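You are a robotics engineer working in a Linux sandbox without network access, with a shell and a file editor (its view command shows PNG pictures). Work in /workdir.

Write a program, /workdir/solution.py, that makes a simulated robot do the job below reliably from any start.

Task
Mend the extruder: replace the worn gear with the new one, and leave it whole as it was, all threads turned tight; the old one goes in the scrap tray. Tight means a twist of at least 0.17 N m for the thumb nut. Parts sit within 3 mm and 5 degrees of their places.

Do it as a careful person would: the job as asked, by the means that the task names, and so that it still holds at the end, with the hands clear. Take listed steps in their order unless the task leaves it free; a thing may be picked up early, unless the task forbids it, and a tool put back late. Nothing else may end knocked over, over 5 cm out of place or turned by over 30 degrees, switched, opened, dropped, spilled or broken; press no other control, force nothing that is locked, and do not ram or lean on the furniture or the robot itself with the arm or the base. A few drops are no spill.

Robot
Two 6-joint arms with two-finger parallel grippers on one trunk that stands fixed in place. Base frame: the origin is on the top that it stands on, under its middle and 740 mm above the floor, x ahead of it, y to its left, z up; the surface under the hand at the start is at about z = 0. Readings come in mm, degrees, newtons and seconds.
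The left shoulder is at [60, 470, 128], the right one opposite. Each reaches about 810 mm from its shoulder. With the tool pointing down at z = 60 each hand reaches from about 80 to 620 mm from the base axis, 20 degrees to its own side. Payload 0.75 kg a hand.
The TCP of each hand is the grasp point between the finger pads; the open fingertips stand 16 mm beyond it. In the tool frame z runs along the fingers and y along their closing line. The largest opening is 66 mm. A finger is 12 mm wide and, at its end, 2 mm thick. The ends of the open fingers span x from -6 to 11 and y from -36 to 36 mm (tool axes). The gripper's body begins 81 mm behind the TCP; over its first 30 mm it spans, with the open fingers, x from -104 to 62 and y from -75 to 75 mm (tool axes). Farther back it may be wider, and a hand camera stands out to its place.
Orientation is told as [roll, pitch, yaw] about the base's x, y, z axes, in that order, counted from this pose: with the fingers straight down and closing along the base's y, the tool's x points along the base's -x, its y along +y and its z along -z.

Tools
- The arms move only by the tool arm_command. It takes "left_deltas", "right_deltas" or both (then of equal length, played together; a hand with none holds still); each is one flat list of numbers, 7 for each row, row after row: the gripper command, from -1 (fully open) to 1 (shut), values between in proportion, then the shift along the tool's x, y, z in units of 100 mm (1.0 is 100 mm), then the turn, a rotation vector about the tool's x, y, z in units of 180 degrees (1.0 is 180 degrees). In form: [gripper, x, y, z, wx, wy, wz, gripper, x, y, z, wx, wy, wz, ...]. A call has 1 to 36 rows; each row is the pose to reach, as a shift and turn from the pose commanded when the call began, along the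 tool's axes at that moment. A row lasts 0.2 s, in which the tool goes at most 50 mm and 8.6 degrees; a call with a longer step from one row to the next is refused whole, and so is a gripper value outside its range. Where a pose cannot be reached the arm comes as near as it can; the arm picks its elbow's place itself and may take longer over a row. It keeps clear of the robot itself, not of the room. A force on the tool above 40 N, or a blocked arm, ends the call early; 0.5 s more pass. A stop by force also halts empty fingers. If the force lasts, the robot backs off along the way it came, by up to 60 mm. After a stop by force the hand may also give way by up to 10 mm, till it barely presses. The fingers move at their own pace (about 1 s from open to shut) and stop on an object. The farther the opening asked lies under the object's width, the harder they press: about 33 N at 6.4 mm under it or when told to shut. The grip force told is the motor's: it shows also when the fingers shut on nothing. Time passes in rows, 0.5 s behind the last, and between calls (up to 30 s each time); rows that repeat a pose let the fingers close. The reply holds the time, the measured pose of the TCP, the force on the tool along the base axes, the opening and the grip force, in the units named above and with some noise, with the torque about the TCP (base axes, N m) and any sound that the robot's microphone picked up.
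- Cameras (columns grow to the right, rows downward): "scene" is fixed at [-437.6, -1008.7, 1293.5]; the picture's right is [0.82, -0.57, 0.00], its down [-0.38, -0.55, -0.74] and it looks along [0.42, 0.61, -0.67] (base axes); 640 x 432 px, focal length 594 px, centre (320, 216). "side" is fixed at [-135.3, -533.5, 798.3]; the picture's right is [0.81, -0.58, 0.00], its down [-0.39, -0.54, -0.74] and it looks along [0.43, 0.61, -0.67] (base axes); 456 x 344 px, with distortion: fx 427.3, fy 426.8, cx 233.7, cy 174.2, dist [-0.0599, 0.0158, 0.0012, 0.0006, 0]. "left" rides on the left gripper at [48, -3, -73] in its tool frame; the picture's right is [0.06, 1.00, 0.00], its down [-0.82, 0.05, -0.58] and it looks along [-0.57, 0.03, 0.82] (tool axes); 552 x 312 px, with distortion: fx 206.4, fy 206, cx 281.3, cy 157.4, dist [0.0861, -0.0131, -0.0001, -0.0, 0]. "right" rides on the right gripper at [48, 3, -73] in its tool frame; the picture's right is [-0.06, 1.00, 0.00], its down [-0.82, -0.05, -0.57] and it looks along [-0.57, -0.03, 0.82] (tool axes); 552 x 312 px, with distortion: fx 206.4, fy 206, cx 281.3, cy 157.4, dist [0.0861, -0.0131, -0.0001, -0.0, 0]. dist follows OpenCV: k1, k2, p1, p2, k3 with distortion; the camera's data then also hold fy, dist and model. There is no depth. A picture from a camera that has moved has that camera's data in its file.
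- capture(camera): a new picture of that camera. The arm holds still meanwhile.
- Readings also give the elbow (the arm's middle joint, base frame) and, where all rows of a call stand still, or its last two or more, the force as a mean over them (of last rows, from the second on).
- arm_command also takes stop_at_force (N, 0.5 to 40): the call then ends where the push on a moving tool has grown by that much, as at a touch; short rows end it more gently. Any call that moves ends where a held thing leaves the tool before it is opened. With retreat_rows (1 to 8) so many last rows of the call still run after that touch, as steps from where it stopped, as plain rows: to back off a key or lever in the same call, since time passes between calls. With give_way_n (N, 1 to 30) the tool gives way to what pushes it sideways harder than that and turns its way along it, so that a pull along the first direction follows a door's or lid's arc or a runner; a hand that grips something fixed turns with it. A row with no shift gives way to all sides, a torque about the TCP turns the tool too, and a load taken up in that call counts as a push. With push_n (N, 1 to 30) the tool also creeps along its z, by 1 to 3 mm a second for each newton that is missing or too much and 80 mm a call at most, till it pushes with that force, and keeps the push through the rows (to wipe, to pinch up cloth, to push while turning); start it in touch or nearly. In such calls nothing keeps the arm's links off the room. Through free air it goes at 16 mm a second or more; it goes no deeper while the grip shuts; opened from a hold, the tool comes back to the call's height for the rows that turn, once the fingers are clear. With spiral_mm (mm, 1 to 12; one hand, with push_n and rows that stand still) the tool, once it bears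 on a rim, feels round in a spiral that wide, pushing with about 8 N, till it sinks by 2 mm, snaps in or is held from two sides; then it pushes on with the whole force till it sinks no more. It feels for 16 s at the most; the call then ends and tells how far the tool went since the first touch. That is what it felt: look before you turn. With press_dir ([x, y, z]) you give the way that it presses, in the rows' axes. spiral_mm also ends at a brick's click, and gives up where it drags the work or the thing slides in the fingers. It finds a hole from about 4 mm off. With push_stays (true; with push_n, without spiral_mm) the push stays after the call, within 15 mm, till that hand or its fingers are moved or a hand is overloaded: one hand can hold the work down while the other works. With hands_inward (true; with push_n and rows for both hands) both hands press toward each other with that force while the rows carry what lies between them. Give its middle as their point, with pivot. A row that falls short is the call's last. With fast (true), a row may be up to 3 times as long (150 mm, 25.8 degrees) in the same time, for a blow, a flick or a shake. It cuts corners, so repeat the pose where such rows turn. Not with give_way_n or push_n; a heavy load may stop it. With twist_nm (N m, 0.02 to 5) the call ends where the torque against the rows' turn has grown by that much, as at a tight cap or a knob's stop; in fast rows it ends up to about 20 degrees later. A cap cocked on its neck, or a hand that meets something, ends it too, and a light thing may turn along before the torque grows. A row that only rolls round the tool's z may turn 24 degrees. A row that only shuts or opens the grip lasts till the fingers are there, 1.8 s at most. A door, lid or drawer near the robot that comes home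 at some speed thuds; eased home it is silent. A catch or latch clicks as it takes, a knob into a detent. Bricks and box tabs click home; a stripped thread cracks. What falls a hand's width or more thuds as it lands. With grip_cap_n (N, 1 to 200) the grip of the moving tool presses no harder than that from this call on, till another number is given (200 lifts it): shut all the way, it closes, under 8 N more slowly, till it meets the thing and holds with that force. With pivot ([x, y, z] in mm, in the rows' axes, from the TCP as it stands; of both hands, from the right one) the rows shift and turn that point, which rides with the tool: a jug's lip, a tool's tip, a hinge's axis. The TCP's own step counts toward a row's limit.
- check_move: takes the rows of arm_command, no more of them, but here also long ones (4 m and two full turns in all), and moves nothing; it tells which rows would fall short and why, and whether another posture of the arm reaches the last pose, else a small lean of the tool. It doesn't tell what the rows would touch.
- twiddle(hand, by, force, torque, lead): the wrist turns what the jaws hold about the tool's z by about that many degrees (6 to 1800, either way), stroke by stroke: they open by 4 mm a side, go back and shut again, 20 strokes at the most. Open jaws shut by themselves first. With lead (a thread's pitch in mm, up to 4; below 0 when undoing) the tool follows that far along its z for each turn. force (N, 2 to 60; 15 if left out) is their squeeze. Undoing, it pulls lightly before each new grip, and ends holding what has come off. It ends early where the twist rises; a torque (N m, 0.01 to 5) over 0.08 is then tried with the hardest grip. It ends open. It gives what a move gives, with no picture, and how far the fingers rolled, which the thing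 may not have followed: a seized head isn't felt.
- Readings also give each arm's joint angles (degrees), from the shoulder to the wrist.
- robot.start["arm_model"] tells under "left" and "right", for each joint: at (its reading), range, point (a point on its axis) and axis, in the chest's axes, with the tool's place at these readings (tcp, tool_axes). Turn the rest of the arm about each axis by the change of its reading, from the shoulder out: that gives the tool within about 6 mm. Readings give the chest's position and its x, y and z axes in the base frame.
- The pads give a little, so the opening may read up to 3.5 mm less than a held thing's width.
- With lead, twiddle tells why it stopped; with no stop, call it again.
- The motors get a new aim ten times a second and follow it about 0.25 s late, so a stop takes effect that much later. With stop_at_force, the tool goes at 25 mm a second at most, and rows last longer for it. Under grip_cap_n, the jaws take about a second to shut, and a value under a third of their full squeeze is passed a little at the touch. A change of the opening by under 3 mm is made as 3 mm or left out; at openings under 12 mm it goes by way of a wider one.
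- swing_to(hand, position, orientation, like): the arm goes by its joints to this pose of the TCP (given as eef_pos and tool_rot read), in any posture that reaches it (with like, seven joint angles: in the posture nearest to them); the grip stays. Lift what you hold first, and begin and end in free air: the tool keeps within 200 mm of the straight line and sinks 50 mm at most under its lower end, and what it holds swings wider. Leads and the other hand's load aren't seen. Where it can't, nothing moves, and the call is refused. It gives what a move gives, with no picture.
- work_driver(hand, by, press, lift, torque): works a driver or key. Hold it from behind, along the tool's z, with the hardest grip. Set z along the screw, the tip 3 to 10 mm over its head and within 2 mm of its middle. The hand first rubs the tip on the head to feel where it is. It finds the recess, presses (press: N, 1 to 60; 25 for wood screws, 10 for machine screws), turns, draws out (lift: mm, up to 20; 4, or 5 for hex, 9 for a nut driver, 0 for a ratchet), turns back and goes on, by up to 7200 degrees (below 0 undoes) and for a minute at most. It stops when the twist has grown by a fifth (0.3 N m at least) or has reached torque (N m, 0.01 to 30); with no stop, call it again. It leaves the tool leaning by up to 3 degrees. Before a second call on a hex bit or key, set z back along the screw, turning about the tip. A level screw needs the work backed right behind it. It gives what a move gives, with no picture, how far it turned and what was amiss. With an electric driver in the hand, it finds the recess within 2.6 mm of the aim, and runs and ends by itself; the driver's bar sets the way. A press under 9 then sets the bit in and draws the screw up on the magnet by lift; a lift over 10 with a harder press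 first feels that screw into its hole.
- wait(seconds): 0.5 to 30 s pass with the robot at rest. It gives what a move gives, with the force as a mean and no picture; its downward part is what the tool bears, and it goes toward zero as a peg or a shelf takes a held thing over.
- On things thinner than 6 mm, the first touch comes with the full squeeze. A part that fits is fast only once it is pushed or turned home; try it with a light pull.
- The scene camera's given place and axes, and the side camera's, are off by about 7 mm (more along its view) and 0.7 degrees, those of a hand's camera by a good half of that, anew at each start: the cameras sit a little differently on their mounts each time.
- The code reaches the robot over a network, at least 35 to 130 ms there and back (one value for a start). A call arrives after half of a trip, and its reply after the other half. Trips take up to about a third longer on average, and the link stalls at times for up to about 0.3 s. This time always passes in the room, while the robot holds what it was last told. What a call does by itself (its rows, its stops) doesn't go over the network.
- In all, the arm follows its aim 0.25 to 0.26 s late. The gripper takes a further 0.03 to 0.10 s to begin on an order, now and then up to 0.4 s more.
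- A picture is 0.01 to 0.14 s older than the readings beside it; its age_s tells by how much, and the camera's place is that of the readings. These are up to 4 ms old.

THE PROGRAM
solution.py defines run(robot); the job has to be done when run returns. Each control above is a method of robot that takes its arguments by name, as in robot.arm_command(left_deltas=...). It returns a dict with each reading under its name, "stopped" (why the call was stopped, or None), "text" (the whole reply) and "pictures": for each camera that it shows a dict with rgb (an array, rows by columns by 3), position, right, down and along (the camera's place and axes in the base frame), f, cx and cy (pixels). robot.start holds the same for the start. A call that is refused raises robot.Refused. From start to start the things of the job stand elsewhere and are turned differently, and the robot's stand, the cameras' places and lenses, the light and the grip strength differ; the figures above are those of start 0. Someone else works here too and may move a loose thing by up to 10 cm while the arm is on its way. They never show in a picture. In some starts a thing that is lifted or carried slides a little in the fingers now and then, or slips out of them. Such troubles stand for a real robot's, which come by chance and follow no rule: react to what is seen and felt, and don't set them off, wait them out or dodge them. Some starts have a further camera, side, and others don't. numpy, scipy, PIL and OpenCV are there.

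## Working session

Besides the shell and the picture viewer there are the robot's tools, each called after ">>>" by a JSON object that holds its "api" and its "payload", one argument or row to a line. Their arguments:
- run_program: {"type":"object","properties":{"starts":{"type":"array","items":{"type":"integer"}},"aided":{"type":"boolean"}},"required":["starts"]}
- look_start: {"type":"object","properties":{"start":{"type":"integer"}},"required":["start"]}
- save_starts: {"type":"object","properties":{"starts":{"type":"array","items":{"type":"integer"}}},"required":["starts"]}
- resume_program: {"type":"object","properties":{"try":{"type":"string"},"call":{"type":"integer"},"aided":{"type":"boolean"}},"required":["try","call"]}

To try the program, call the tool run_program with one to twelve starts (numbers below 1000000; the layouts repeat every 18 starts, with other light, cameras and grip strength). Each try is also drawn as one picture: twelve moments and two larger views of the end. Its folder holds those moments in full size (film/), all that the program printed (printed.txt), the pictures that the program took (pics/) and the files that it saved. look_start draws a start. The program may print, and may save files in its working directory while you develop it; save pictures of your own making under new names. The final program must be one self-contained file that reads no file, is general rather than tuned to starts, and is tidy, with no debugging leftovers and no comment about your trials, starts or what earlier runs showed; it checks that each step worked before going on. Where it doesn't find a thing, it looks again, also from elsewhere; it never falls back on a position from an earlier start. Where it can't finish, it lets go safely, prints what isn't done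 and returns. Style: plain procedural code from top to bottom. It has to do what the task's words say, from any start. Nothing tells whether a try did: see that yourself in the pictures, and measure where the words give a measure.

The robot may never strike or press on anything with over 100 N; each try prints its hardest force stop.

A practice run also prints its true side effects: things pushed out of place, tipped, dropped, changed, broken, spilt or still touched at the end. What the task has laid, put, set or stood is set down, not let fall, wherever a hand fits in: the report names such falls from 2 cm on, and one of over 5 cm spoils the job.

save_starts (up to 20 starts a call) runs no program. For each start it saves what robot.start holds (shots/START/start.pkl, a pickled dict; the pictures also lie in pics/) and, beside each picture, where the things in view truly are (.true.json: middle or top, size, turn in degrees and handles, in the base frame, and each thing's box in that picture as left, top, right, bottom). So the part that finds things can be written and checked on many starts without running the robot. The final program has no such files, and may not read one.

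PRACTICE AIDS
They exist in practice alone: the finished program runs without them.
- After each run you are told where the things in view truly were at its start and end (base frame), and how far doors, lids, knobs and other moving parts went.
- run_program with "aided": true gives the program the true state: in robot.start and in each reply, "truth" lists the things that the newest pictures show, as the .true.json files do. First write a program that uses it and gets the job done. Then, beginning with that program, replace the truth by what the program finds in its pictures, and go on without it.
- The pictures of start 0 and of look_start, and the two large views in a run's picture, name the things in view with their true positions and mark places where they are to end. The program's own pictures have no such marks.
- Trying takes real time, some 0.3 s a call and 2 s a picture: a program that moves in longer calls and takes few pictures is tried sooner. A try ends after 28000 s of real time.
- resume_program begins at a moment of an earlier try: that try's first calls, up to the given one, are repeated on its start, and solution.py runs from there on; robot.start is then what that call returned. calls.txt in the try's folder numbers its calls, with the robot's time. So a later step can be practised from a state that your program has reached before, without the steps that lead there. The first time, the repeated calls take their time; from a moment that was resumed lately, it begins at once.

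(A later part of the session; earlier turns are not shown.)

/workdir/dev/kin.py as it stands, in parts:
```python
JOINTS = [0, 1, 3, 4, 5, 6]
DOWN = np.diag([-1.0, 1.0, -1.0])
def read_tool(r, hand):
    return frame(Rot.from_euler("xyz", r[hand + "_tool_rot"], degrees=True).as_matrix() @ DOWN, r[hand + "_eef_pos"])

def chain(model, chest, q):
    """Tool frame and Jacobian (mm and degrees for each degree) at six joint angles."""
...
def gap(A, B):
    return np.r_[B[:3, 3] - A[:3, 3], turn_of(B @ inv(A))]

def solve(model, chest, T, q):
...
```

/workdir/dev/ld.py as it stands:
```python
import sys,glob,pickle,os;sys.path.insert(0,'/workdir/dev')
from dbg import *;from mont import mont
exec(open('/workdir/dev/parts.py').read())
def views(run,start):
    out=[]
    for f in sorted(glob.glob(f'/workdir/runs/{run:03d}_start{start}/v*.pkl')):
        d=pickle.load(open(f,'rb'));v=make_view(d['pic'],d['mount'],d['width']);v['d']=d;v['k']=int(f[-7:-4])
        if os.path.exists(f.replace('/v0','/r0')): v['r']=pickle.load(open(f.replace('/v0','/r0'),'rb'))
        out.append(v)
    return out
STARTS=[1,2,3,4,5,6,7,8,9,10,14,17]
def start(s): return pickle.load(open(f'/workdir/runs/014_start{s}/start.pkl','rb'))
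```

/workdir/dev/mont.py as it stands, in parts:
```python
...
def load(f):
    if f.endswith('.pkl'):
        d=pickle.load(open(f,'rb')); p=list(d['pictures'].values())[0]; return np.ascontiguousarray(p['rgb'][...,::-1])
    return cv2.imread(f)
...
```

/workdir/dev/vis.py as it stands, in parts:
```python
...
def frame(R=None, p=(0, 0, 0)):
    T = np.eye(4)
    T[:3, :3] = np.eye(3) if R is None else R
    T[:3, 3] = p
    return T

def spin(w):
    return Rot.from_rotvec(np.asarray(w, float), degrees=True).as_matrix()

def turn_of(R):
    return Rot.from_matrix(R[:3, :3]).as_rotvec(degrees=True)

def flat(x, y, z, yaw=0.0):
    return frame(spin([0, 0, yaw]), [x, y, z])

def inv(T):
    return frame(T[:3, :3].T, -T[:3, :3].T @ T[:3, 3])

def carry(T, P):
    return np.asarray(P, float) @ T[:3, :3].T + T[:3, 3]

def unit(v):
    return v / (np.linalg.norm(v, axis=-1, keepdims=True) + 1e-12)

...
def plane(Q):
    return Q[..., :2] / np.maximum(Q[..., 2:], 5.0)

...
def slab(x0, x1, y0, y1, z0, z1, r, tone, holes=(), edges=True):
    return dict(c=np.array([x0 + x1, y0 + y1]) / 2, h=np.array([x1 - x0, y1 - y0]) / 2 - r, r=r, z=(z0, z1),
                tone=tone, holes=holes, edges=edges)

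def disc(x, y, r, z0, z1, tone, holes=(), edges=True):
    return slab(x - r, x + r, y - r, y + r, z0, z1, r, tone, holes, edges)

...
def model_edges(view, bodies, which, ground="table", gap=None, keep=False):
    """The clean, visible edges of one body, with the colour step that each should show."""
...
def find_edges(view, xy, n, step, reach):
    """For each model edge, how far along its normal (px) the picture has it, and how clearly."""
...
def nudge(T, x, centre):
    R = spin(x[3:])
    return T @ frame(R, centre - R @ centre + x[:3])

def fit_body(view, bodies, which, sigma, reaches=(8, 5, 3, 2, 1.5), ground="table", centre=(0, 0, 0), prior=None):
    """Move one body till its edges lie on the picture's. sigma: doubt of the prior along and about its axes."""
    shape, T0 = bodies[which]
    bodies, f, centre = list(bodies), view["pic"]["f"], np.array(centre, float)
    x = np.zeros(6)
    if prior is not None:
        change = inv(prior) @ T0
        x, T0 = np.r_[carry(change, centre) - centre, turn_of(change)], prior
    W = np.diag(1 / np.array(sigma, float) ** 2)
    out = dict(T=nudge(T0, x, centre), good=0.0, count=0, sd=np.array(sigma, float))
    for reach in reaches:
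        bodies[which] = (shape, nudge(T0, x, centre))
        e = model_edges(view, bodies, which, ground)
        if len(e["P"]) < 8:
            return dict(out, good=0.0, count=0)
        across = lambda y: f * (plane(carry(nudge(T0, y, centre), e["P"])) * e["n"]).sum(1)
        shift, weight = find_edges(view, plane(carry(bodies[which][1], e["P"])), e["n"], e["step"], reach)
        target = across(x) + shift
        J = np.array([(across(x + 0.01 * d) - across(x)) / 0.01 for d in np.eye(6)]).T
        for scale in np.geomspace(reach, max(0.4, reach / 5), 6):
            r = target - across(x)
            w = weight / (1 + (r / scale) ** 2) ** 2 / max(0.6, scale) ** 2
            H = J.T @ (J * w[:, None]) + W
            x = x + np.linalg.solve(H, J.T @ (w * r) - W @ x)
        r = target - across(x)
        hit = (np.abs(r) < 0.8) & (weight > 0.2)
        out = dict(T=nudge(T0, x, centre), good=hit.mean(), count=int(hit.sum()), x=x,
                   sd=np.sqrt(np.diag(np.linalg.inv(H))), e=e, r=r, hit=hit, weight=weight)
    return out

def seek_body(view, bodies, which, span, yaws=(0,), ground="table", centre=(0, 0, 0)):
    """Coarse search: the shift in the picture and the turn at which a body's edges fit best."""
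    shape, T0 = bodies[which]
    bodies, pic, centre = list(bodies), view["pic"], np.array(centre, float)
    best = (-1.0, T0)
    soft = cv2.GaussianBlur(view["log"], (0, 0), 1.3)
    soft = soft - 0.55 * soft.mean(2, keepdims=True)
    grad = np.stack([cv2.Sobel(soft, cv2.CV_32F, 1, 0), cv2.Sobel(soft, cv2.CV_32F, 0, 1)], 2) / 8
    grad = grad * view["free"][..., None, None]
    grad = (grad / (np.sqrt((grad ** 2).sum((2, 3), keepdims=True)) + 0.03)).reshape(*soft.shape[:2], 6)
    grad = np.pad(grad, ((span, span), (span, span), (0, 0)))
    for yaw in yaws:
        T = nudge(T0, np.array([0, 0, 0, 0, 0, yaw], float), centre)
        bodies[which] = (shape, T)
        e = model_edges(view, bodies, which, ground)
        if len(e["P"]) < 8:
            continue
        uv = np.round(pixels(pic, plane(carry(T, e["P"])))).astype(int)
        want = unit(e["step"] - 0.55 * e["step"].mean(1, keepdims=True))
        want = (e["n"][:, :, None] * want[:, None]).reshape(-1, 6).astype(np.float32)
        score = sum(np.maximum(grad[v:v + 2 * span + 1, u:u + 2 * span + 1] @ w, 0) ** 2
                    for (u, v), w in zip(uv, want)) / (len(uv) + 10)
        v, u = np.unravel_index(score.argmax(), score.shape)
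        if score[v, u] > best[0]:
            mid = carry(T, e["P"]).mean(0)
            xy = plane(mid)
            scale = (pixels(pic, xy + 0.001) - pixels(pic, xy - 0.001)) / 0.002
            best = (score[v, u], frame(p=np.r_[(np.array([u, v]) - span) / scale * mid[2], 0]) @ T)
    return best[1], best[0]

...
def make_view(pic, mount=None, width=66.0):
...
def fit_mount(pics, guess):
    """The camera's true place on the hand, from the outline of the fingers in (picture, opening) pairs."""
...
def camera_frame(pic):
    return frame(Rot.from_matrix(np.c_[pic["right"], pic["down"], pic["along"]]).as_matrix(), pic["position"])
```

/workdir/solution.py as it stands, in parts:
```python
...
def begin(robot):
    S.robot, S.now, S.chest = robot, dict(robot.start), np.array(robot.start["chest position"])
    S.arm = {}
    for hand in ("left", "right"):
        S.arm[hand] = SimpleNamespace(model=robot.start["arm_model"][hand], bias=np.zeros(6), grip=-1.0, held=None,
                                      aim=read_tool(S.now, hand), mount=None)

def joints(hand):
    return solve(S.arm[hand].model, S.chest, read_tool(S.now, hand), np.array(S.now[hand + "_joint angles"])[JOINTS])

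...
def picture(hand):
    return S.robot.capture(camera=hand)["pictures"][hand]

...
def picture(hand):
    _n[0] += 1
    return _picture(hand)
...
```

View /workdir/pics/m.png

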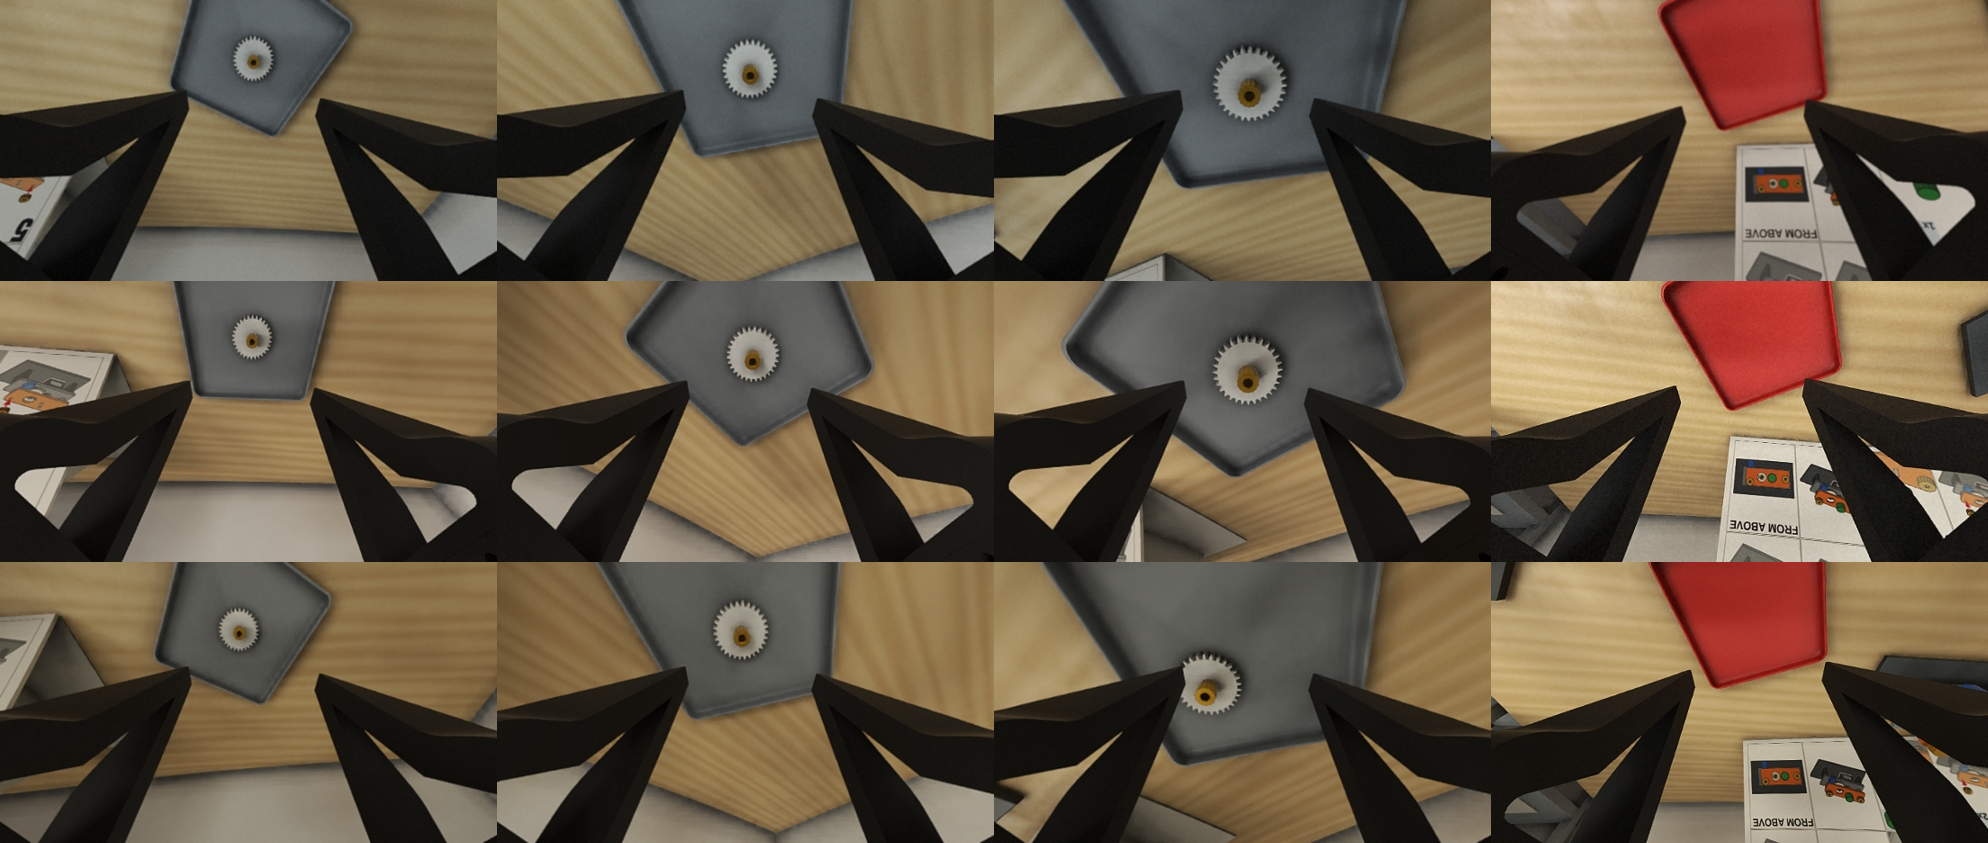

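```bash
cd /workdir; python3 - <<'E'
import json,glob,numpy as np
for s in range(18):
    T={}
    for f in glob.glob(f'shots/{s}/pics/*.true.json'):
        for t in json.load(open(f))['things']:
            if t['name']=='extruder leaflet' and t['centre'][0]>700: continue
            T[t['name']]=t
    L=T.get('extruder leaflet');o=[]
    a=np.radians(L['yaw']);u=np.array([np.cos(a),np.sin(a)]);n=np.array([-u[1],u[0]])
    for k in ('extruder','new gear','scrap tray'):
        if k not in T: o.append(k+' none');continue
        c=np.array(T[k]['centre'][:2]);d=c-L['centre'][:2]
        o.append(f"{k[:5]} ({c[0]:.0f},{c[1]:.0f},{T[k]['yaw']:.0f}) front {-d@n-96:.0f} side {abs(d@u)-210:.0f} L{np.hypot(c[0]-60,c[1]-470):.0f} R{np.hypot(c[0]-60,c[1]+470):.0f}")
    print(s,' | '.join(o))
E
python3 - <<'E'
import pickle
s=pickle.load(open('/workdir/shots/0/start.pkl','rb'));print(s['arm_model']['left']['range'],s['arm_model']['right']['range'])
E
head -5 runs/013_start0/calls.txt; head -5 runs/012_start0/calls.txt; tail -3 runs/012_start0/calls.txt
```

```text
0 extru (242,126,-50) front 238 side -166 L389 R623 | new g (309,370,-112) front 193 side -5 L268 R876 | scrap (404,-216,-99) front 47 side 161 L767 R428
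1 extru (205,118,-139) front 234 side -148 L381 R606 | new g (329,481,-115) front 129 side 221 L269 R988 | scrap (292,-132,-75) front 134 side -27 L645 R410
2 extru (359,84,-85) front 154 side -192 L488 R630 | new g (266,398,-112) front 231 side 127 L218 R892 | scrap (271,-186,-55) front 256 side 37 L689 R354
3 extru (220,105,-51) front 196 side -75 L399 R597 | new g (390,348,-91) front 31 side 171 L352 R882 | scrap (249,-209,-64) front 162 side -31 L705 R322
4 extru (310,65,-103) front 197 side -77 L476 R591 | new g (292,386,-89) front 220 side -22 L247 R887 | scrap (434,-207,-65) front 68 side 193 L773 R457
5 extru (263,50,-132) front 166 side -193 L466 R558 | new g (278,418,-90) front 132 side 173 L224 R914 | scrap (283,-227,-75) front 161 side 51 L732 R330
6 extru (305,138,-51) front 163 side -183 L413 R656 | new g (293,402,-88) front 193 side 25 L243 R903 | scrap (303,-190,-115) front 142 side 144 L703 R371
7 extru (269,99,-94) front 94 side -146 L426 R606 | new g (369,438,-120) front -29 side 186 L311 R959 | scrap (162,-165,-71) front 219 side -19 L643 R322
8 extru (350,105,-124) front 152 side -181 L466 R644 | new g (361,426,-63) front 158 side 82 L304 R945 | scrap (319,-136,-118) front 170 side 61 L659 R423
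9 extru (248,138,-85) front 240 side -159 L382 R636 | new g (317,374,-80) front 205 side -18 L274 R882 | scrap (262,-211,-106) front 178 side 185 L710 R328
10 extru (221,178,-105) front 198 side -185 L333 R668 | new g (277,433,-69) front 125 side 16 L220 R929 | scrap (406,-155,-91) front 37 side 160 L714 R468
11 extru (241,30,-70) front 267 side -189 L476 R532 | new g (266,314,-71) front 228 side 93 L258 R811 | scrap (289,-240,-67) front 234 side 41 L746 R325
12 extru (332,81,-141) front 146 side -133 L475 R614 | new g (428,339,-90) front 73 side 133 L391 R889 | scrap (283,-268,-57) front 164 side 65 L771 R301
13 extru (322,142,-122) front 128 side -194 L420 R666 | new g (309,405,-112) front 127 side 37 L257 R910 | scrap (221,-150,-91) front 244 side 93 L641 R358
14 extru (304,-51,-78) front 151 side -90 L575 R485 | new g (339,281,-79) front 122 side 2 L337 R801 | scrap (429,-296,-57) front 22 side 153 L850 R408
15 extru (312,22,-85) front 178 side -79 L514 R553 | new g (348,363,-128) front 148 side 1 L307 R881 | scrap (445,-274,-103) front 40 side 214 L838 R432
16 extru (209,209,-85) front 215 side -75 L301 R695 | new g (409,466,-92) front 24 side 189 L349 R999 | scrap (258,-94,-68) front 155 side -44 L598 R425
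17 extru (302,88,-155) front 157 side -188 L452 R608 | new g (386,397,-121) front 100 side 127 L334 R926 | scrap (280,-179,-116) front 156 side 36 L685 R365
[[-175.0, 175.0], [-104.0, 70.0], [0.0, 0.0], [2.0, 178.0], [-175.0, 175.0], [-105.0, 126.0], [-175.0, 175.0]] [[-175.0, 175.0], [-104.0, 70.0], [0.0, 0.0], [2.0, 178.0], [-175.0, 175.0], [-105.0, 126.0], [-175.0, 175.0]]
1 2.8 s arm_command
2 4.8 s arm_command
3 4.9 s capture
4 6.1 s arm_command
5 7.3 s arm_command
1 2.8 s arm_command
2 4.8 s arm_command
3 4.9 s capture
4 6.1 s arm_command
5 7.3 s arm_command
338 462.1 s capture
339 464.8 s arm_command
340 464.9 s capture
```

```bash
cd /workdir; mkdir -p dev/old; cp dev/vis.py dev/parts.py dev/arm.py dev/hooks.py dev/kin.py dev/old/
python3 - <<'E'
s=open('dev/vis.py').read()
a=s.index('def fit_body');b=s.index('def seek_body')
s=s[:a]+'''def change(A, B, centre):
    """The nudge that takes A to B."""
    D = inv(A) @ B
    return np.r_[carry(D, centre) - centre, turn_of(D)]

def fit_body(view, bodies, prior, doubt, centre, ground, reaches=(5, 3, 2, 1.5)):
    """Move the first body till its edges lie on the picture's. doubt: covariance of a nudge from the prior."""
    shape, f, W = bodies[0][0], view["pic"]["f"], np.linalg.inv(doubt)
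    x = change(prior, bodies[0][1], centre)
    for reach in reaches:
        T = nudge(prior, x, centre)
        e = model_edges(view, [(shape, T)] + bodies[1:], 0, ground)
        if len(e["P"]) < 8:
            return dict(T=T, good=0.0, count=0, edges=0)
        across = lambda y: f * (plane(carry(nudge(prior, y, centre), e["P"])) * e["n"]).sum(1)
        shift, weight = find_edges(view, plane(carry(T, e["P"])), e["n"], e["step"], reach)
        target = across(x) + shift
        J = np.array([(across(x + 0.01 * d) - across(x)) / 0.01 for d in np.eye(6)]).T
        for scale in np.geomspace(reach, max(0.4, reach / 5), 6):
            r = target - across(x)
            w = weight / (1 + (r / scale) ** 2) ** 2 / max(0.6, scale) ** 2
            H = J.T @ (J * w[:, None]) + W
            x = x + np.linalg.solve(H, J.T @ (w * r) - W @ x)
    hit = (np.abs(target - across(x)) < 0.8) & (weight > 0.2)
    return dict(T=nudge(prior, x, centre), doubt=np.linalg.inv(H), good=hit.mean(), count=int(hit.sum()),
                edges=len(hit), surprise=np.sqrt(x @ W @ x), e=e, hit=hit)

'''+s[b:]
s=s.replace('def seek_body(view, bodies, which, span, yaws=(0,), ground="table", centre=(0, 0, 0)):','def seek_body(view, bodies, span, yaws, centre, ground):')
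s=s.replace('''    shape, T0 = bodies[which]
    bodies, pic, centre = list(bodies), view["pic"], np.array(centre, float)
    best''','''    (shape, T0), pic = bodies[0], view["pic"]
    best''')
s=s.replace('''        bodies[which] = (shape, T)
        e = model_edges(view, bodies, which, ground)
        if len(e["P"]) < 8:
            continue''','''        e = model_edges(view, [(shape, T)] + bodies[1:], 0, ground)
        if len(e["P"]) < 8:
            continue''')
open('dev/vis.py','w').write(s)
E
cat > dev/parts.py <<'E'
# ---------------------------------------------------------------- the things
# The extruder's frame: origin on the table under its middle, x along the base plate. A part's frame has the same
# axes when the part is fitted, and its origin at the bottom of the part where the fingers take it.

STUD_A, STUD_B, SHAFT, PIN, POST = (-66.0, 0.0), (42.0, 16.0), (-25.0, 0.0), (6.8, 0.0), (42.0, -16.0)
FRAME = [slab(-89.7, 89.7, -51.8, 51.8, 0, 9.4, 0.01, "base"), slab(-79.9, 66.1, -28, 28, 48.7, 54.8, 0.01, "deck"),
         slab(-72, 60, -20, 20, 9.4, 48.7, 0.01, "base", edges=False), disc(*SHAFT, 7.25, 57.5, 65.5, "brass"),
         disc(*SHAFT, 3, 65.5, 101, "steel", edges=False), disc(*STUD_A, 9, 55, 80, "deck", edges=False),
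         disc(*STUD_A, 2.5, 80, 97, "steel", edges=False), disc(*STUD_B, 2.5, 79, 97, "steel", edges=False),
         disc(*STUD_B, 4, 55, 79.1, "steel", edges=False), disc(*POST, 4, 55, 79.1, "steel", edges=False)]
NUT = [disc(0, 0, 11.55, 0, 12.9, "brass")]
GEAR = dict(size=20, home=(*PIN, 57.5), entry=19.5, tip=11.5, width=13, opening=30, yaws=None)

# size: how far its edges spread; home: its place in the extruder; entry: how high over that it meets its pins;
# tip: the height of the fingertips on it; width and opening: of the jaws; yaws: of the tool, None for any.
KINDS = {
    "extruder": dict(shape=FRAME, size=50),
    "scrap tray": dict(shape=[slab(-80, 80, -80, 80, 0, 16, 10, "red")], size=25),
    "spares tray": dict(shape=[slab(-80, 80, -80, 80, 0, 16, 10, "tray")], size=25),
    "knob": dict(shape=[disc(0, 0, 13.65, 0, 17, "green")], size=13, home=(*SHAFT, 90.3), entry=10.7, tip=4,
                 width=26.7, opening=42, yaws=None),
    "nut A": dict(shape=NUT, size=11, home=(*STUD_A, 86), entry=11, tip=4.5, width=22.5, opening=36, yaws=None),
    "nut B": dict(shape=NUT, size=11, home=(*STUD_B, 86), entry=11, tip=4.5, width=22.5, opening=36, yaws=None),
    "cover": dict(shape=[slab(-68.05, 66.05, -26, 26, 0, 6, 8.3, "orange", [(16.8, 0, 13.8)])], size=35,
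                  home=(-10, 0, 80), entry=21, tip=1, width=51, opening=64, yaws=(0, 180)),
    "lever": dict(shape=[slab(-9, 9, -31.8, 44, 0, 11.9, 5.3, "blue"), slab(-21, -6, 12, 24, 9.9, 11.9, 0.01, "blue"),
                         disc(-18.3, 18, 8, 2.9, 9.5, "white")], size=16, home=(42, -18, 67.1), entry=30, tip=2,
                  width=17, opening=34, yaws=(90, 270)),
    "worn gear": dict(GEAR, shape=[disc(0, 0, 23, 0, 8, "brown"), disc(0, 0, 6.7, 8, 21.5, "brown", edges=False)]),
    "new gear": dict(GEAR, shape=[disc(0, 0, 22.5, 0, 8, "white"), disc(0, 0, 6.7, 8, 21.5, "brass", [(0, 0, 3)])]),
}
E
cat > dev/world.py <<'E'
# ---------------------------------------------------------------- what is known
# One Kalman filter holds the errors of each arm's readings (joint offsets, a shift of its base, a turn of its
# camera) and the place and yaw of each thing that stands on the table.

from types import SimpleNamespace
S = SimpleNamespace()
SIDE = {"left": 1, "right": -1}
ARM_DOUBT = [0.8, 0.4, 0.4, 2.0, 2.2, 2.6, 4.5, 2.0, 1.0, 0.3, 0.3, 0.3]

def begin(robot):
    start = robot.start
    S.robot, S.now, S.chest, S.arm, S.thing = robot, dict(start), np.array(start["chest position"]), {}, {}
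    for k, hand in enumerate(SIDE):
        pic, aim = start["pictures"][hand], read_tool(start, hand)
        mount, _ = fit_mount([(pic, start[hand + "_width"])], inv(aim) @ camera_frame(pic))
        S.arm[hand] = SimpleNamespace(model=start["arm_model"][hand], mount=mount, aim=aim, grip=-1.0, q=None,
                                      slots=np.arange(12) + 12 * k)
    for k, (name, kind) in enumerate(KINDS.items()):
        state = "fitted" if "home" in kind and name != "new gear" else "unseen"
        S.thing[name] = SimpleNamespace(**kind, state=state, floor=0.0, slots=np.arange(3) + 24 + 3 * k)
    S.x = np.zeros(24 + 3 * len(KINDS))
    S.P = np.diag(np.r_[ARM_DOUBT, ARM_DOUBT, np.ones(3 * len(KINDS))] ** 2)
    read_joints()

def read_joints():
    for hand, arm in S.arm.items():
        q = solve(arm.model, S.chest, read_tool(S.now, hand), np.array(S.now[hand + "_joint angles"])[JOINTS])
        if arm.q is not None:
            moved = np.minimum(np.abs(q - arm.q), 30)
            loosen(arm.slots[:9], np.sqrt(np.r_[moved * [1, 1, 1, 4, 4, 2] * 1e-4, [0.001 * moved[:3].sum()] * 3]))
        arm.q = q

def loosen(slots, by):
    S.P[slots, slots] += np.square(by)

def bias(hand):
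    return S.x[S.arm[hand].slots[:6]]

def tool(hand, x=None):
    """Where the tool truly is, as far as the looks tell."""
    arm = S.arm[hand]
    error = (S.x if x is None else x)[arm.slots]
    return chain(arm.model, S.chest + error[6:9], arm.q + error[:6])[0]

def camera(hand, x=None):
    arm = S.arm[hand]
    return tool(hand, x) @ frame(spin((S.x if x is None else x)[arm.slots[9:]])) @ arm.mount

def pose(name, x=None):
    thing = S.thing[name]
    if thing.state == "fitted":
        return home(name, x)
    if thing.state in SIDE:
        return tool(thing.state, x) @ thing.hold
    a, b, yaw = (S.x if x is None else x)[thing.slots]
    return flat(a, b, thing.floor, yaw)

def home(name, x=None):
    return pose("extruder", x) @ flat(*S.thing[name].home)

def yaw_of(T):
    return np.degrees(np.arctan2(T[1, 0], T[0, 0]))

def lay(name, T, mm, degrees, floor=0.0):
    """Take a thing to lie about there, whatever was known of it."""
    thing = S.thing[name]
    thing.state, thing.floor = "loose", floor
    S.x[thing.slots] = *T[:2, 3], yaw_of(T)
    S.P[thing.slots], S.P[:, thing.slots] = 0, 0
    loosen(thing.slots, [mm, mm, degrees])

def shape_of(name):
    if name != "extruder":
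        return S.thing[name].shape
    shape = list(FRAME)
    for part in S.thing.values():
        if part.state == "fitted":
            x, y, z = part.home
            shape += [dict(s, c=s["c"] + [x, y], z=(s["z"][0] + z, s["z"][1] + z),
                           holes=[(a + x, b + y, r) for a, b, r in s["holes"]],
                           edges=s["edges"] and s["tone"] != "brown") for s in part.shape]
    return shape

def in_view(view, name):
    """The bodies as the camera should see them, the named one first."""
    others = [n for n, t in S.thing.items() if n != name and t.state not in ("fitted", "unseen") and "tray" not in n]
    back = inv(camera(view["hand"]))
    return [(shape_of(n), back @ pose(n)) for n in [name] + others]

def look(hand):
    pic = S.robot.capture(camera=hand)["pictures"][hand]
    return dict(make_view(pic, S.arm[hand].mount, S.now[hand + "_width"]), hand=hand)

def middle(name):
    return np.array([0, 0, 70.0 if name == "extruder" else S.thing[name].shape[0]["z"][1]])

def model_doubt(name, T):
    """What a fit of this thing may be off by, however well its edges agree."""
    eye = inv(T)[:3, 3] - middle(name)
    size, C = S.thing[name].size, np.zeros((6, 6))
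    C[:3, :3] = 0.12 ** 2 * np.eye(3) + np.outer(eye, eye) * (0.12 / size) ** 2
    C[3:, 3:] = np.diag(np.square([200 / size ** 2, 200 / size ** 2, 4 / size]))
    return C

def observe(view, name):
    """Fit a thing that stands on the table to a picture and learn from it. Tells whether it was seen there."""
    hand, thing, centre = view["hand"], S.thing[name], middle(name)
    seen = lambda x: inv(camera(hand, x)) @ pose(name, x)
    ground = "tray" if thing.floor else "table"

    def slopes(x):
        T, H = seen(x), np.zeros((6, len(x)))
        for k in np.r_[S.arm[hand].slots, thing.slots]:
            H[:, k] = change(T, seen(x + 0.01 * (np.arange(len(x)) == k)), centre) / 0.01
        return T, H

    T, H = slopes(S.x)
    noise = model_doubt(name, T)
    C = H @ S.P @ H.T + noise
    bodies = in_view(view, name)
    blur = np.sqrt(np.trace(C[:3, :3])) * view["pic"]["f"] / np.linalg.norm(carry(T, centre))
    if blur > 2:
        turn = 0 if getattr(thing, "yaws", 0) is None else min(int(np.sqrt(C[5, 5]) * 0.8), 6)
        found = seek_body(view, bodies, int(min(2.5 * blur + 4, 50)), 3 * np.arange(-turn, turn + 1), centre, ground)
        bodies[0] = (bodies[0][0], found[0])
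    fit = fit_body(view, bodies, T, C, centre, ground)
    ok = fit["good"] > 0.5 and fit["count"] >= 12 and fit["surprise"] < 7
    note(view, name, fit, ok, T)
    if ok:
        x = S.x
        for _ in range(3 if blur > 2 else 1):
            T, H = (T, H) if x is S.x else slopes(x)
            K = S.P @ H.T @ np.linalg.inv(H @ S.P @ H.T + noise)
            x = S.x + K @ (change(T, fit["T"], centre) + H @ (x - S.x))
        S.x, S.P = x, S.P - K @ (C - fit["doubt"]) @ K.T
    return ok

def observe_held(view, name):
    """Fit a part in the fingers to a picture. Tells whether it was seen there."""
    hand, part, centre = view["hand"], S.thing[name], middle(name)
    back = inv(camera(hand)) @ tool(hand)
    A = np.kron(np.eye(2), part.hold[:3, :3])
    C = A.T @ np.diag(np.square([1.5, 0.4, 0.7, 0.4, 1.5, 0.7])) @ A
    bodies = in_view(view, name)
    fit = fit_body(view, bodies, back @ part.hold, C, centre, "table", (8, 5, 3, 2, 1.5))
    ok = fit["good"] > 0.5 and fit["count"] >= 12
    note(view, name, fit, ok, back @ part.hold)
    if ok:
        part.hold = inv(back) @ fit["T"]
    return ok
E
cat > dev/arm.py <<'E'
# ---------------------------------------------------------------- the arms

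TIP = 16.3
STIFF = np.array([1e9, 4.0, 4.0, 1e9, 2.5, 1e9])
PLAY = np.array([0.15, 0.35, 0.28, 0.1, 0.14, 0.1])

def width(hand):
    return S.now[hand + "_width"]

def play(hand, poses, **options):
    """Run rows through poses given as the arm reads them."""
    arm = S.arm[hand]
    for k in range(0, len(poses), 36):
        rows = []
        for T in poses[k:k + 36]:
            D = inv(arm.aim) @ T
            rows += [arm.grip, *(D[:3, 3] / 100), *(turn_of(D) / 180)]
        reply = command(hand, rows, T, **options)
        if reply["stopped"]:
            break
    return reply

def command(hand, rows, end, **options):
    reply = S.robot.arm_command(**{hand + "_deltas": [float(v) for v in rows]}, **options)
    S.now.update(reply)
    read_joints()
    yielded = reply["stopped"] or "push_n" in options or "give_way_n" in options
    S.arm[hand].aim = read_tool(S.now, hand) if yielded else end
    trace(hand, options, reply)
    return reply

def true_joints(hand, T):
    arm = S.arm[hand]
    return solve(arm.model, S.chest + S.x[arm.slots[6:9]], T, arm.q + bias(hand))

def move(hand, T, mm=30.0, **options):
    """Go straight to a true pose, turning the way round that the wrist allows."""
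    arm = S.arm[hand]
    q = true_joints(hand, T) - bias(hand)
    g = gap(arm.aim, chain(arm.model, S.chest, q)[0])
    if abs(q[5]) > 180:
        g[3:] -= 360 * unit(g[3:])
    n = int(max(np.linalg.norm(g[:3]) / mm, np.linalg.norm(g[3:]) / 8.0)) + 1
    path = [frame(spin(g[3:] * t) @ arm.aim[:3, :3], arm.aim[:3, 3] + g[:3] * t) for t in np.arange(1, n + 1) / n]
    return play(hand, path + path[-1:], **options)

def roll(hand, by, rise=0.0, **options):
    """Turn about the tool's axis; above zero is the way that tightens."""
    arm, n = S.arm[hand], int(abs(by) / 22) + 1
    rows = [v for t in np.arange(1, n + 1) / n for v in (arm.grip, 0, 0, -rise * t / 100, 0, 0, by * t / 180)]
    return command(hand, rows, arm.aim @ flat(0, 0, -rise, by), **options)

def lag(hand):
    """How far each motor's aim lies ahead of its joint, from the torque that it tells."""
    J = chain(S.arm[hand].model, S.chest, S.arm[hand].q)[1]
    F = np.array(S.now[hand + "_wrist_force"])
    M = np.array(S.now[hand + "_moment"]) + np.cross([0, 0, 0.2], F)
    return -(np.degrees(J[:3]).T @ F / 1000 + J[3:].T @ M) / STIFF

def coax(hand, T):
    """One step toward T, with each joint's aim led by what its friction takes."""
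    arm = S.arm[hand]
    weight = np.array([1, 1, 0.6, 0.8, 0.8, 1.0])
    A = chain(arm.model, S.chest, arm.q + bias(hand))[1] * weight[:, None]
    want = np.linalg.solve(A.T @ A + np.diag([0.3, 1.5, 1.0, 0.1, 0.1, 0.01]), A.T @ (weight * gap(tool(hand), T)))
    ahead = np.where(STIFF < 10, PLAY * np.clip(want / 0.08, -1, 1) - lag(hand), 0)
    aimed = solve(arm.model, S.chest, arm.aim, arm.q)
    return play(hand, [chain(arm.model, S.chest, aimed + want + 0.7 * ahead)[0]] * 3)

def settle(hand, T, across=0.5, along=1.0, tries=10):
    """Work the joints through their friction till the tool stands at T."""
    for k in range(tries + 1):
        g = gap(tool(hand), T)
        if np.hypot(*g[:2]) < across and abs(g[2]) < along and np.abs(g[3:]).max() < 0.8:
            return True
        if k < tries:
            coax(hand, T)
    return False

def open_to(hand, mm, **options):
    arm = S.arm[hand]
    arm.grip = float(np.clip(1 - mm / 33.0, -1, 1))
    return play(hand, [arm.aim], **options)

def upright(x, y, tip_z, yaw):
    """The tool pointing down with its fingertips there."""
    return flat(x, y, tip_z + TIP, yaw) @ frame(DOWN)

def raised(T, mm):
    return frame(p=[0, 0, mm]) @ T

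def tips(hand):
    return carry(tool(hand), [0, 0, TIP])
E
cat > dev/hooks.py <<'E'
import pickle as _pk, base64 as _b64, zlib as _zl
_n = [0]; _log = []; _truth = {}
np.set_printoptions(suppress=True, linewidth=220, precision=1)
def log(*a):
    if not _log: _log.append(open('log.txt', 'w'))
    print(*a, file=_log[0], flush=True)
def trace(hand, kw, r):
    t = tips(hand)
    if S.thing['extruder'].state == 'loose': t = carry(inv(pose('extruder')), t)
    extra = [l for l in r['text'].split('\n') if not l.startswith(('left_', 'right_', 'time', 'chest', 'left joints', 'right joints'))]
    log(f"{r['time']:.1f} {hand[0]}", t, 'F', np.array(r[hand + '_wrist_force']), 'Mz', r[hand + '_moment'][2], 'q6 %.0f' % S.arm[hand].q[5], 'w', r[hand + '_width'], kw or '', r['stopped'] or '', extra or '')
def _state():
    return {k: v for k, v in vars(S).items() if k not in ('robot', 'now')}, {k: v for k, v in S.now.items() if k not in ('pictures', 'arm_model')}
def note(view, name, fit, ok, prior):
    if 'k' not in view:
        _n[0] += 1; view['k'] = _n[0]; view['fits'] = []; view['state'] = _pk.dumps(_state())
    d = change(prior, fit['T'], middle(name)) if name in S.thing else np.zeros(6)
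    log(f"  v{view['k']} {name} {'ok' if ok else 'NO'} good {fit['good']:.2f} n {fit['count']} sur {fit.get('surprise', 0):.1f} d", d)
    view['fits'].append({k: (v if k != 'e' else dict(P=v['P'])) for k, v in fit.items() if k in ('T', 'e', 'hit', 'good', 'count')})
    h = view['hand']
    _pk.dump(dict(tag=name, hand=h, pic=view['pic'], mount=S.arm[h].mount if h in S.arm else None, width=width(h) if h in S.arm else 0, fits=view['fits'], state=view['state']), open(f"v{view['k']:03d}.pkl", 'wb'))
def snap(hand, tag='snap'):
    v = look(hand); note(v, tag, dict(T=np.eye(4), good=0, count=0), True, np.eye(4)); return v
def checkpoint(label):
    log('==', label, S.now['time']); _pk.dump(_state(), open(f'state_{label}.pkl', 'wb'))
def restore(robot, blob):
    a, now = _pk.loads(_zl.decompress(_b64.b64decode(blob))); vars(S).update(a); S.robot = robot; S.now = dict(now); S.now.update(robot.start); read_joints()
def truth(hand='scene'):
    r = S.robot.capture(camera=hand)
    out = {t['name'] + ('2' if t['name'] == 'thumb nut' and sum(u['name'] == 'thumb nut' for u in r['truth'][:i]) else ''): t for i, t in enumerate(r.get('truth', [])) if 'centre' in t}
    log('   truth', [(n, t['centre'], t['yaw'], t['tilt']) for n, t in out.items() if 'leaflet' not in n and 'tray' not in n])
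    return out
E
cat > dev/build.sh <<'E'
#!/bin/bash
cd /workdir; cat dev/vis.py dev/kin.py dev/parts.py dev/world.py dev/arm.py dev/hooks.py "$@" > solution.py; python3 -m py_compile solution.py
E
cat > dev/blob.py <<'E'
import sys,glob,zlib,base64,pickle
d=glob.glob(f'/workdir/runs/{int(sys.argv[1]):03d}_start{sys.argv[2]}')[0];b=open(f'{d}/state_{sys.argv[3]}.pkl','rb').read()
t=pickle.loads(b)[1]['time'];rows=[l.split() for l in open(d+'/calls.txt')]
k=[int(r[0]) for r in rows if r[0].isdigit() and abs(float(r[1])-t)<0.051 and r[3]!='capture']
open('/workdir/dev/blob_.py','w').write(f'BLOB={base64.b64encode(zlib.compress(b))!r}\nLABEL={sys.argv[3]!r}\n');print(d.split('/')[-1],'call',k)
E
cat > dev/t10.py <<'E'
import sys,glob,pickle;sys.path.insert(0,'/workdir/dev')
for f in ('vis','kin','parts','world','arm'): exec(open(f'/workdir/dev/{f}.py').read())
np.set_printoptions(suppress=True,linewidth=200,precision=1)
import time
def note(view,name,fit,ok,prior):
    print('  ',view['k'],view['hand'][0],name,'ok' if ok else 'NO',round(fit['good'],2),fit['count'],round(fit.get('surprise',0),1),change(prior,fit['T'],middle(name)))
for s in map(int,sys.argv[1:]):
    st=pickle.load(open(f'/workdir/runs/014_start{s}/start.pkl','rb'));begin(SimpleNamespace(start=st));tr={t['name']:t for t in st['truth']}
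    for n,k in (('extruder',)*2,('new gear',)*2,('scrap tray',)*2,('spares tray','extruder spares tray')):
        lay(n,flat(*tr[k]['centre'],tr[k]['yaw']),12,4,4.0*(n=='new gear'))
    for f in sorted(glob.glob(f'/workdir/runs/014_start{s}/v*.pkl')):
        d=pickle.load(open(f,'rb'));S.now.update(pickle.load(open(f.replace('/v0','/r0'),'rb')));read_joints();h=d['hand']
        v=dict(make_view(d['pic'],S.arm[h].mount,d['width']),hand=h,k=f[-7:-4]);t=time.time()
        for n in {'ex':['extruder'],'new gear':['spares tray','new gear'],'scrap tray':['scrap tray']}.get(d['tag'],[]): observe(v,n)
    print(s,S.x[:24],[(n,S.x[S.thing[n].slots]-[*tr[n]['centre'][:2],tr[n]['yaw']]) for n in ('extruder','new gear','scrap tray')],time.time()-t)
E
python3 dev/t10.py 1 3
```

```text
   002 l extruder ok 0.88 239 0.7 [ 6.4  2.9  0.7  1.  -0.9  0.3]
   003 l extruder NO 0.8 206 nan [ 0.5 -0.1  0.2  0.  -0.1 -0.1]
   004 l extruder NO 0.86 208 nan [ 0.2 -0.4 -0.2  0.1  0.1  0.1]
   005 l extruder NO 0.86 307 nan [ 0.5 -0.   0.6  0.1 -0.2 -0.1]
   006 l extruder NO 0.83 221 nan [ 0.1  0.   0.3  0.1 -0.1 -0. ]
   007 l extruder ok 0.71 279 0.9 [ 0.4  0.1  0.1  0.3  0.2 -0. ]
   008 l extruder NO 0.74 242 nan [ 0.2  0.  -0.6 -0.  -0.3 -0.1]
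   009 l extruder ok 0.82 256 0.8 [ 0.1  0.1  0.1  0.2 -0.2  0. ]
   010 l extruder ok 0.79 180 2.0 [-0.4  0.1 -0.3  0.   0.1 -0.1]
   011 l extruder ok 0.79 201 0.6 [-0.1  0.   0.2  0.   0.   0. ]
   012 l extruder ok 0.77 308 2.7 [ 1.6  0.8 -0.3  0.2  0.  -0.1]
   013 l extruder ok 0.66 259 1.1 [ 0.4 -0.3 -0.1 -0.1  0.  -0. ]
   014 l spares tray NO 0.29 24 0.6 [ 4.6 -6.2 -0.1 -0.  -0.   0.2]
   014 l new gear NO 0.45 33 0.6 [ 1.  -6.4  0.4 -0.  -0.   0. ]
   015 l spares tray NO 0.31 28 1.8 [ 0.5 -5.6 -1.6 -0.1 -0.1  0.3]
   015 l new gear ok 0.6 64 1.2 [ 1.  -6.3  1.1 -0.   0.2  0. ]
   016 l spares tray ok 0.62 50 2.1 [ 0.7 -5.5 -1.8 -0.1  0.1  0.1]
   016 l new gear NO 0.48 50 0.4 [ 0.2  0.   0.4  0.1  0.1 -0. ]
   017 l spares tray ok 0.83 83 2.3 [-0.1  0.2 -1.6 -0.2  0.   0.1]
   017 l new gear NO 0.44 54 0.6 [ 0.8  0.1  0.8  0.   0.2 -0.1]
   018 l spares tray NO 0.05 5 1.0 [-0.3  0.1 -0.6  0.1  0.1 -0. ]
   018 l new gear NO 0.42 52 0.6 [ 0.3 -0.   0.4  0.3 -0.1 -0. ]
   019 l spares tray NO 0.01 1 0.2 [ 0.  -0.1 -0.2 -0.  -0.   0. ]
   019 l new gear NO 0.31 24 0.3 [ 0.  -0.2  0.3  0.  -0.   0. ]
   021 r scrap tray ok 1.0 73 1.1 [-5.2 -0.4 -3.5 -0.3  0.8  1.5]
   022 r scrap tray ok 0.99 86 1.0 [-0.1  0.3  1.1 -0.2  0.5  0. ]
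   023 r scrap tray ok 0.69 67 0.6 [ 0.2  0.   0.3  0.  -0.4 -0.1]
   024 r scrap tray ok 0.91 105 1.4 [-0.6 -0.3  0.3  0.3 -0.3  0.5]
   025 r scrap tray ok 0.93 108 1.1 [-0.2 -0.2  0.4 -0.   0.3 -0.2]
   026 r scrap tray ok 0.88 77 1.3 [ 0.4 -0.1 -1.2 -0.1  0.1 -0.1]
1 [-0.1  0.2 -0.2 -0.5  1.6  0.3  1.4 -0.2  0.7  0.2 -0.3 -0.  -0.1 -0.1 -0.2 -0.5  0.8 -0.2 -0.  -0.   0.4 -0.1 -0.3 -0. ] [('extruder', array([-1.6,  1.4,  0.6])), ('new gear', array([-4. ,  1.4, -0. ])), ('scrap tray', array([0.3, 0.2, 1.7]))] 0.032840728759765625
   002 l extruder ok 0.84 217 1.3 [-7.   3.6  0.7 -0.8  1.9  2.5]
   003 l extruder ok 0.85 280 0.3 [ 0.6 -0.4 -0.1  0.   0.   0. ]
   004 l extruder ok 0.82 197 0.7 [ 0.1  0.9 -0.1  0.   0.   0. ]
   005 l extruder ok 0.88 265 0.9 [-0.2  0.2 -0.2  0.  -0.  -0. ]
   006 l extruder ok 0.78 219 0.6 [-0.1  0.1 -0.2 -0.  -0.  -0. ]
   007 l extruder ok 0.84 225 0.5 [-0.1  0.1 -0.   0.1  0.  -0. ]
   008 l extruder ok 0.85 260 1.2 [-0.   0.1  0.2  0.2  0.  -0. ]
   009 l extruder ok 0.79 268 1.9 [ 0.1 -0.3  0.   0.  -0.1  0.1]
   010 l extruder ok 0.83 269 1.6 [ 0.1 -0.3 -0.1 -0.   0.  -0. ]
   011 l extruder ok 0.81 255 1.3 [-0.   0.2  0.1  0.1 -0.  -0. ]
   012 l extruder ok 0.73 268 0.9 [ 0.2  0.2  0.2  0.  -0.  -0. ]
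   013 l extruder ok 0.66 234 1.3 [ 0.3 -0.3  0.2 -0.1  0.  -0. ]
   014 l spares tray NO 0.12 9 0.4 [-1.2  4.3 -0.2 -0.  -0.  -0.3]
   014 l new gear ok 0.51 38 0.4 [-0.8  4.7  0.1 -0.  -0.1  0. ]
   015 l spares tray ok 0.51 38 0.2 [-1.7  1.2  0.   0.   0.   0.1]
   015 l new gear ok 0.51 48 0.8 [-0.2  0.2  0.3  0.2 -0.2  0. ]
   016 l spares tray ok 0.53 54 2.2 [ 0.7  1.1 -1.6 -0.1 -0.2  0. ]
   016 l new gear ok 0.53 49 0.9 [ 0.2 -0.1  0.1  0.1  0.1 -0. ]
   017 l spares tray ok 0.75 94 3.8 [-0.1  1.9 -1.3  0.3 -0.1  0.1]
   017 l new gear NO 0.48 60 2.9 [-0.2 -0.8  0.1  0.4  0.1  0. ]
   018 l spares tray ok 0.58 72 2.6 [ 0.   0.5 -1.4  0.1  0.4 -0. ]
   018 l new gear NO 0.45 56 2.6 [-0.  -0.8  0.7  0.4  0.1 -0.1]
   019 l spares tray NO 0.25 23 1.8 [ 0.5  1.3 -0.9  0.2 -0.   0. ]
   019 l new gear NO 0.49 36 0.7 [-0.1 -0.5  0.2  0.1  0.1 -0. ]
   021 r scrap tray ok 0.8 59 2.0 [-18.7   3.1  -2.3   1.    2.9  -5.1]<string>:121: RuntimeWarning: invalid value encountered in sqrt
<string>:219: RuntimeWarning: invalid value encountered in sqrt
<string>:123: RuntimeWarning: invalid value encountered in sqrt
Traceback (most recent call last):
  File "/workdir/dev/t10.py", line 14, in <module>
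    for n in {'ex':['extruder'],'new gear':['spares tray','new gear'],'scrap tray':['scrap tray']}.get(d['tag'],[]): observe(v,n)
                                                                                                                     ~~~~~~~^^^^^
  File "<string>", line 123, in observe
ValueError: cannot convert float NaN to integer
```

```bash
cd /workdir; python3 - <<'E'
s=open('dev/world.py').read()
s=s.replace('''        S.x, S.P = x, S.P - K @ (C - fit["doubt"]) @ K.T
''','''        keep = np.eye(len(x)) - K @ H
        S.x, S.P = x, keep @ S.P @ keep.T + K @ (noise + fit["doubt"]) @ K.T
''')
open('dev/world.py','w').write(s)
E
cd dev; python3 - <<'E'
from ld import *
ims=[]
for s in (1,3,8):
    V=views(14,s)
    sel=[v for v in V if v['d']['tag']=='new gear']
    for v,c in ((sel[3],(215,30,345,150)),(sel[1],(130,0,430,190))):
        im=v['rgb'].astype(np.uint8)[c[1]:c[3],c[0]:c[2],::-1];k=480/im.shape[0]
        ims.append(cv2.resize(np.ascontiguousarray(im),None,fx=k,fy=k,interpolation=cv2.INTER_CUBIC))
cv2.imwrite('/workdir/pics/m.png',np.vstack([np.hstack(ims[i:i+2]) for i in (0,2,4)]))
E
```

```text
(no output)
```

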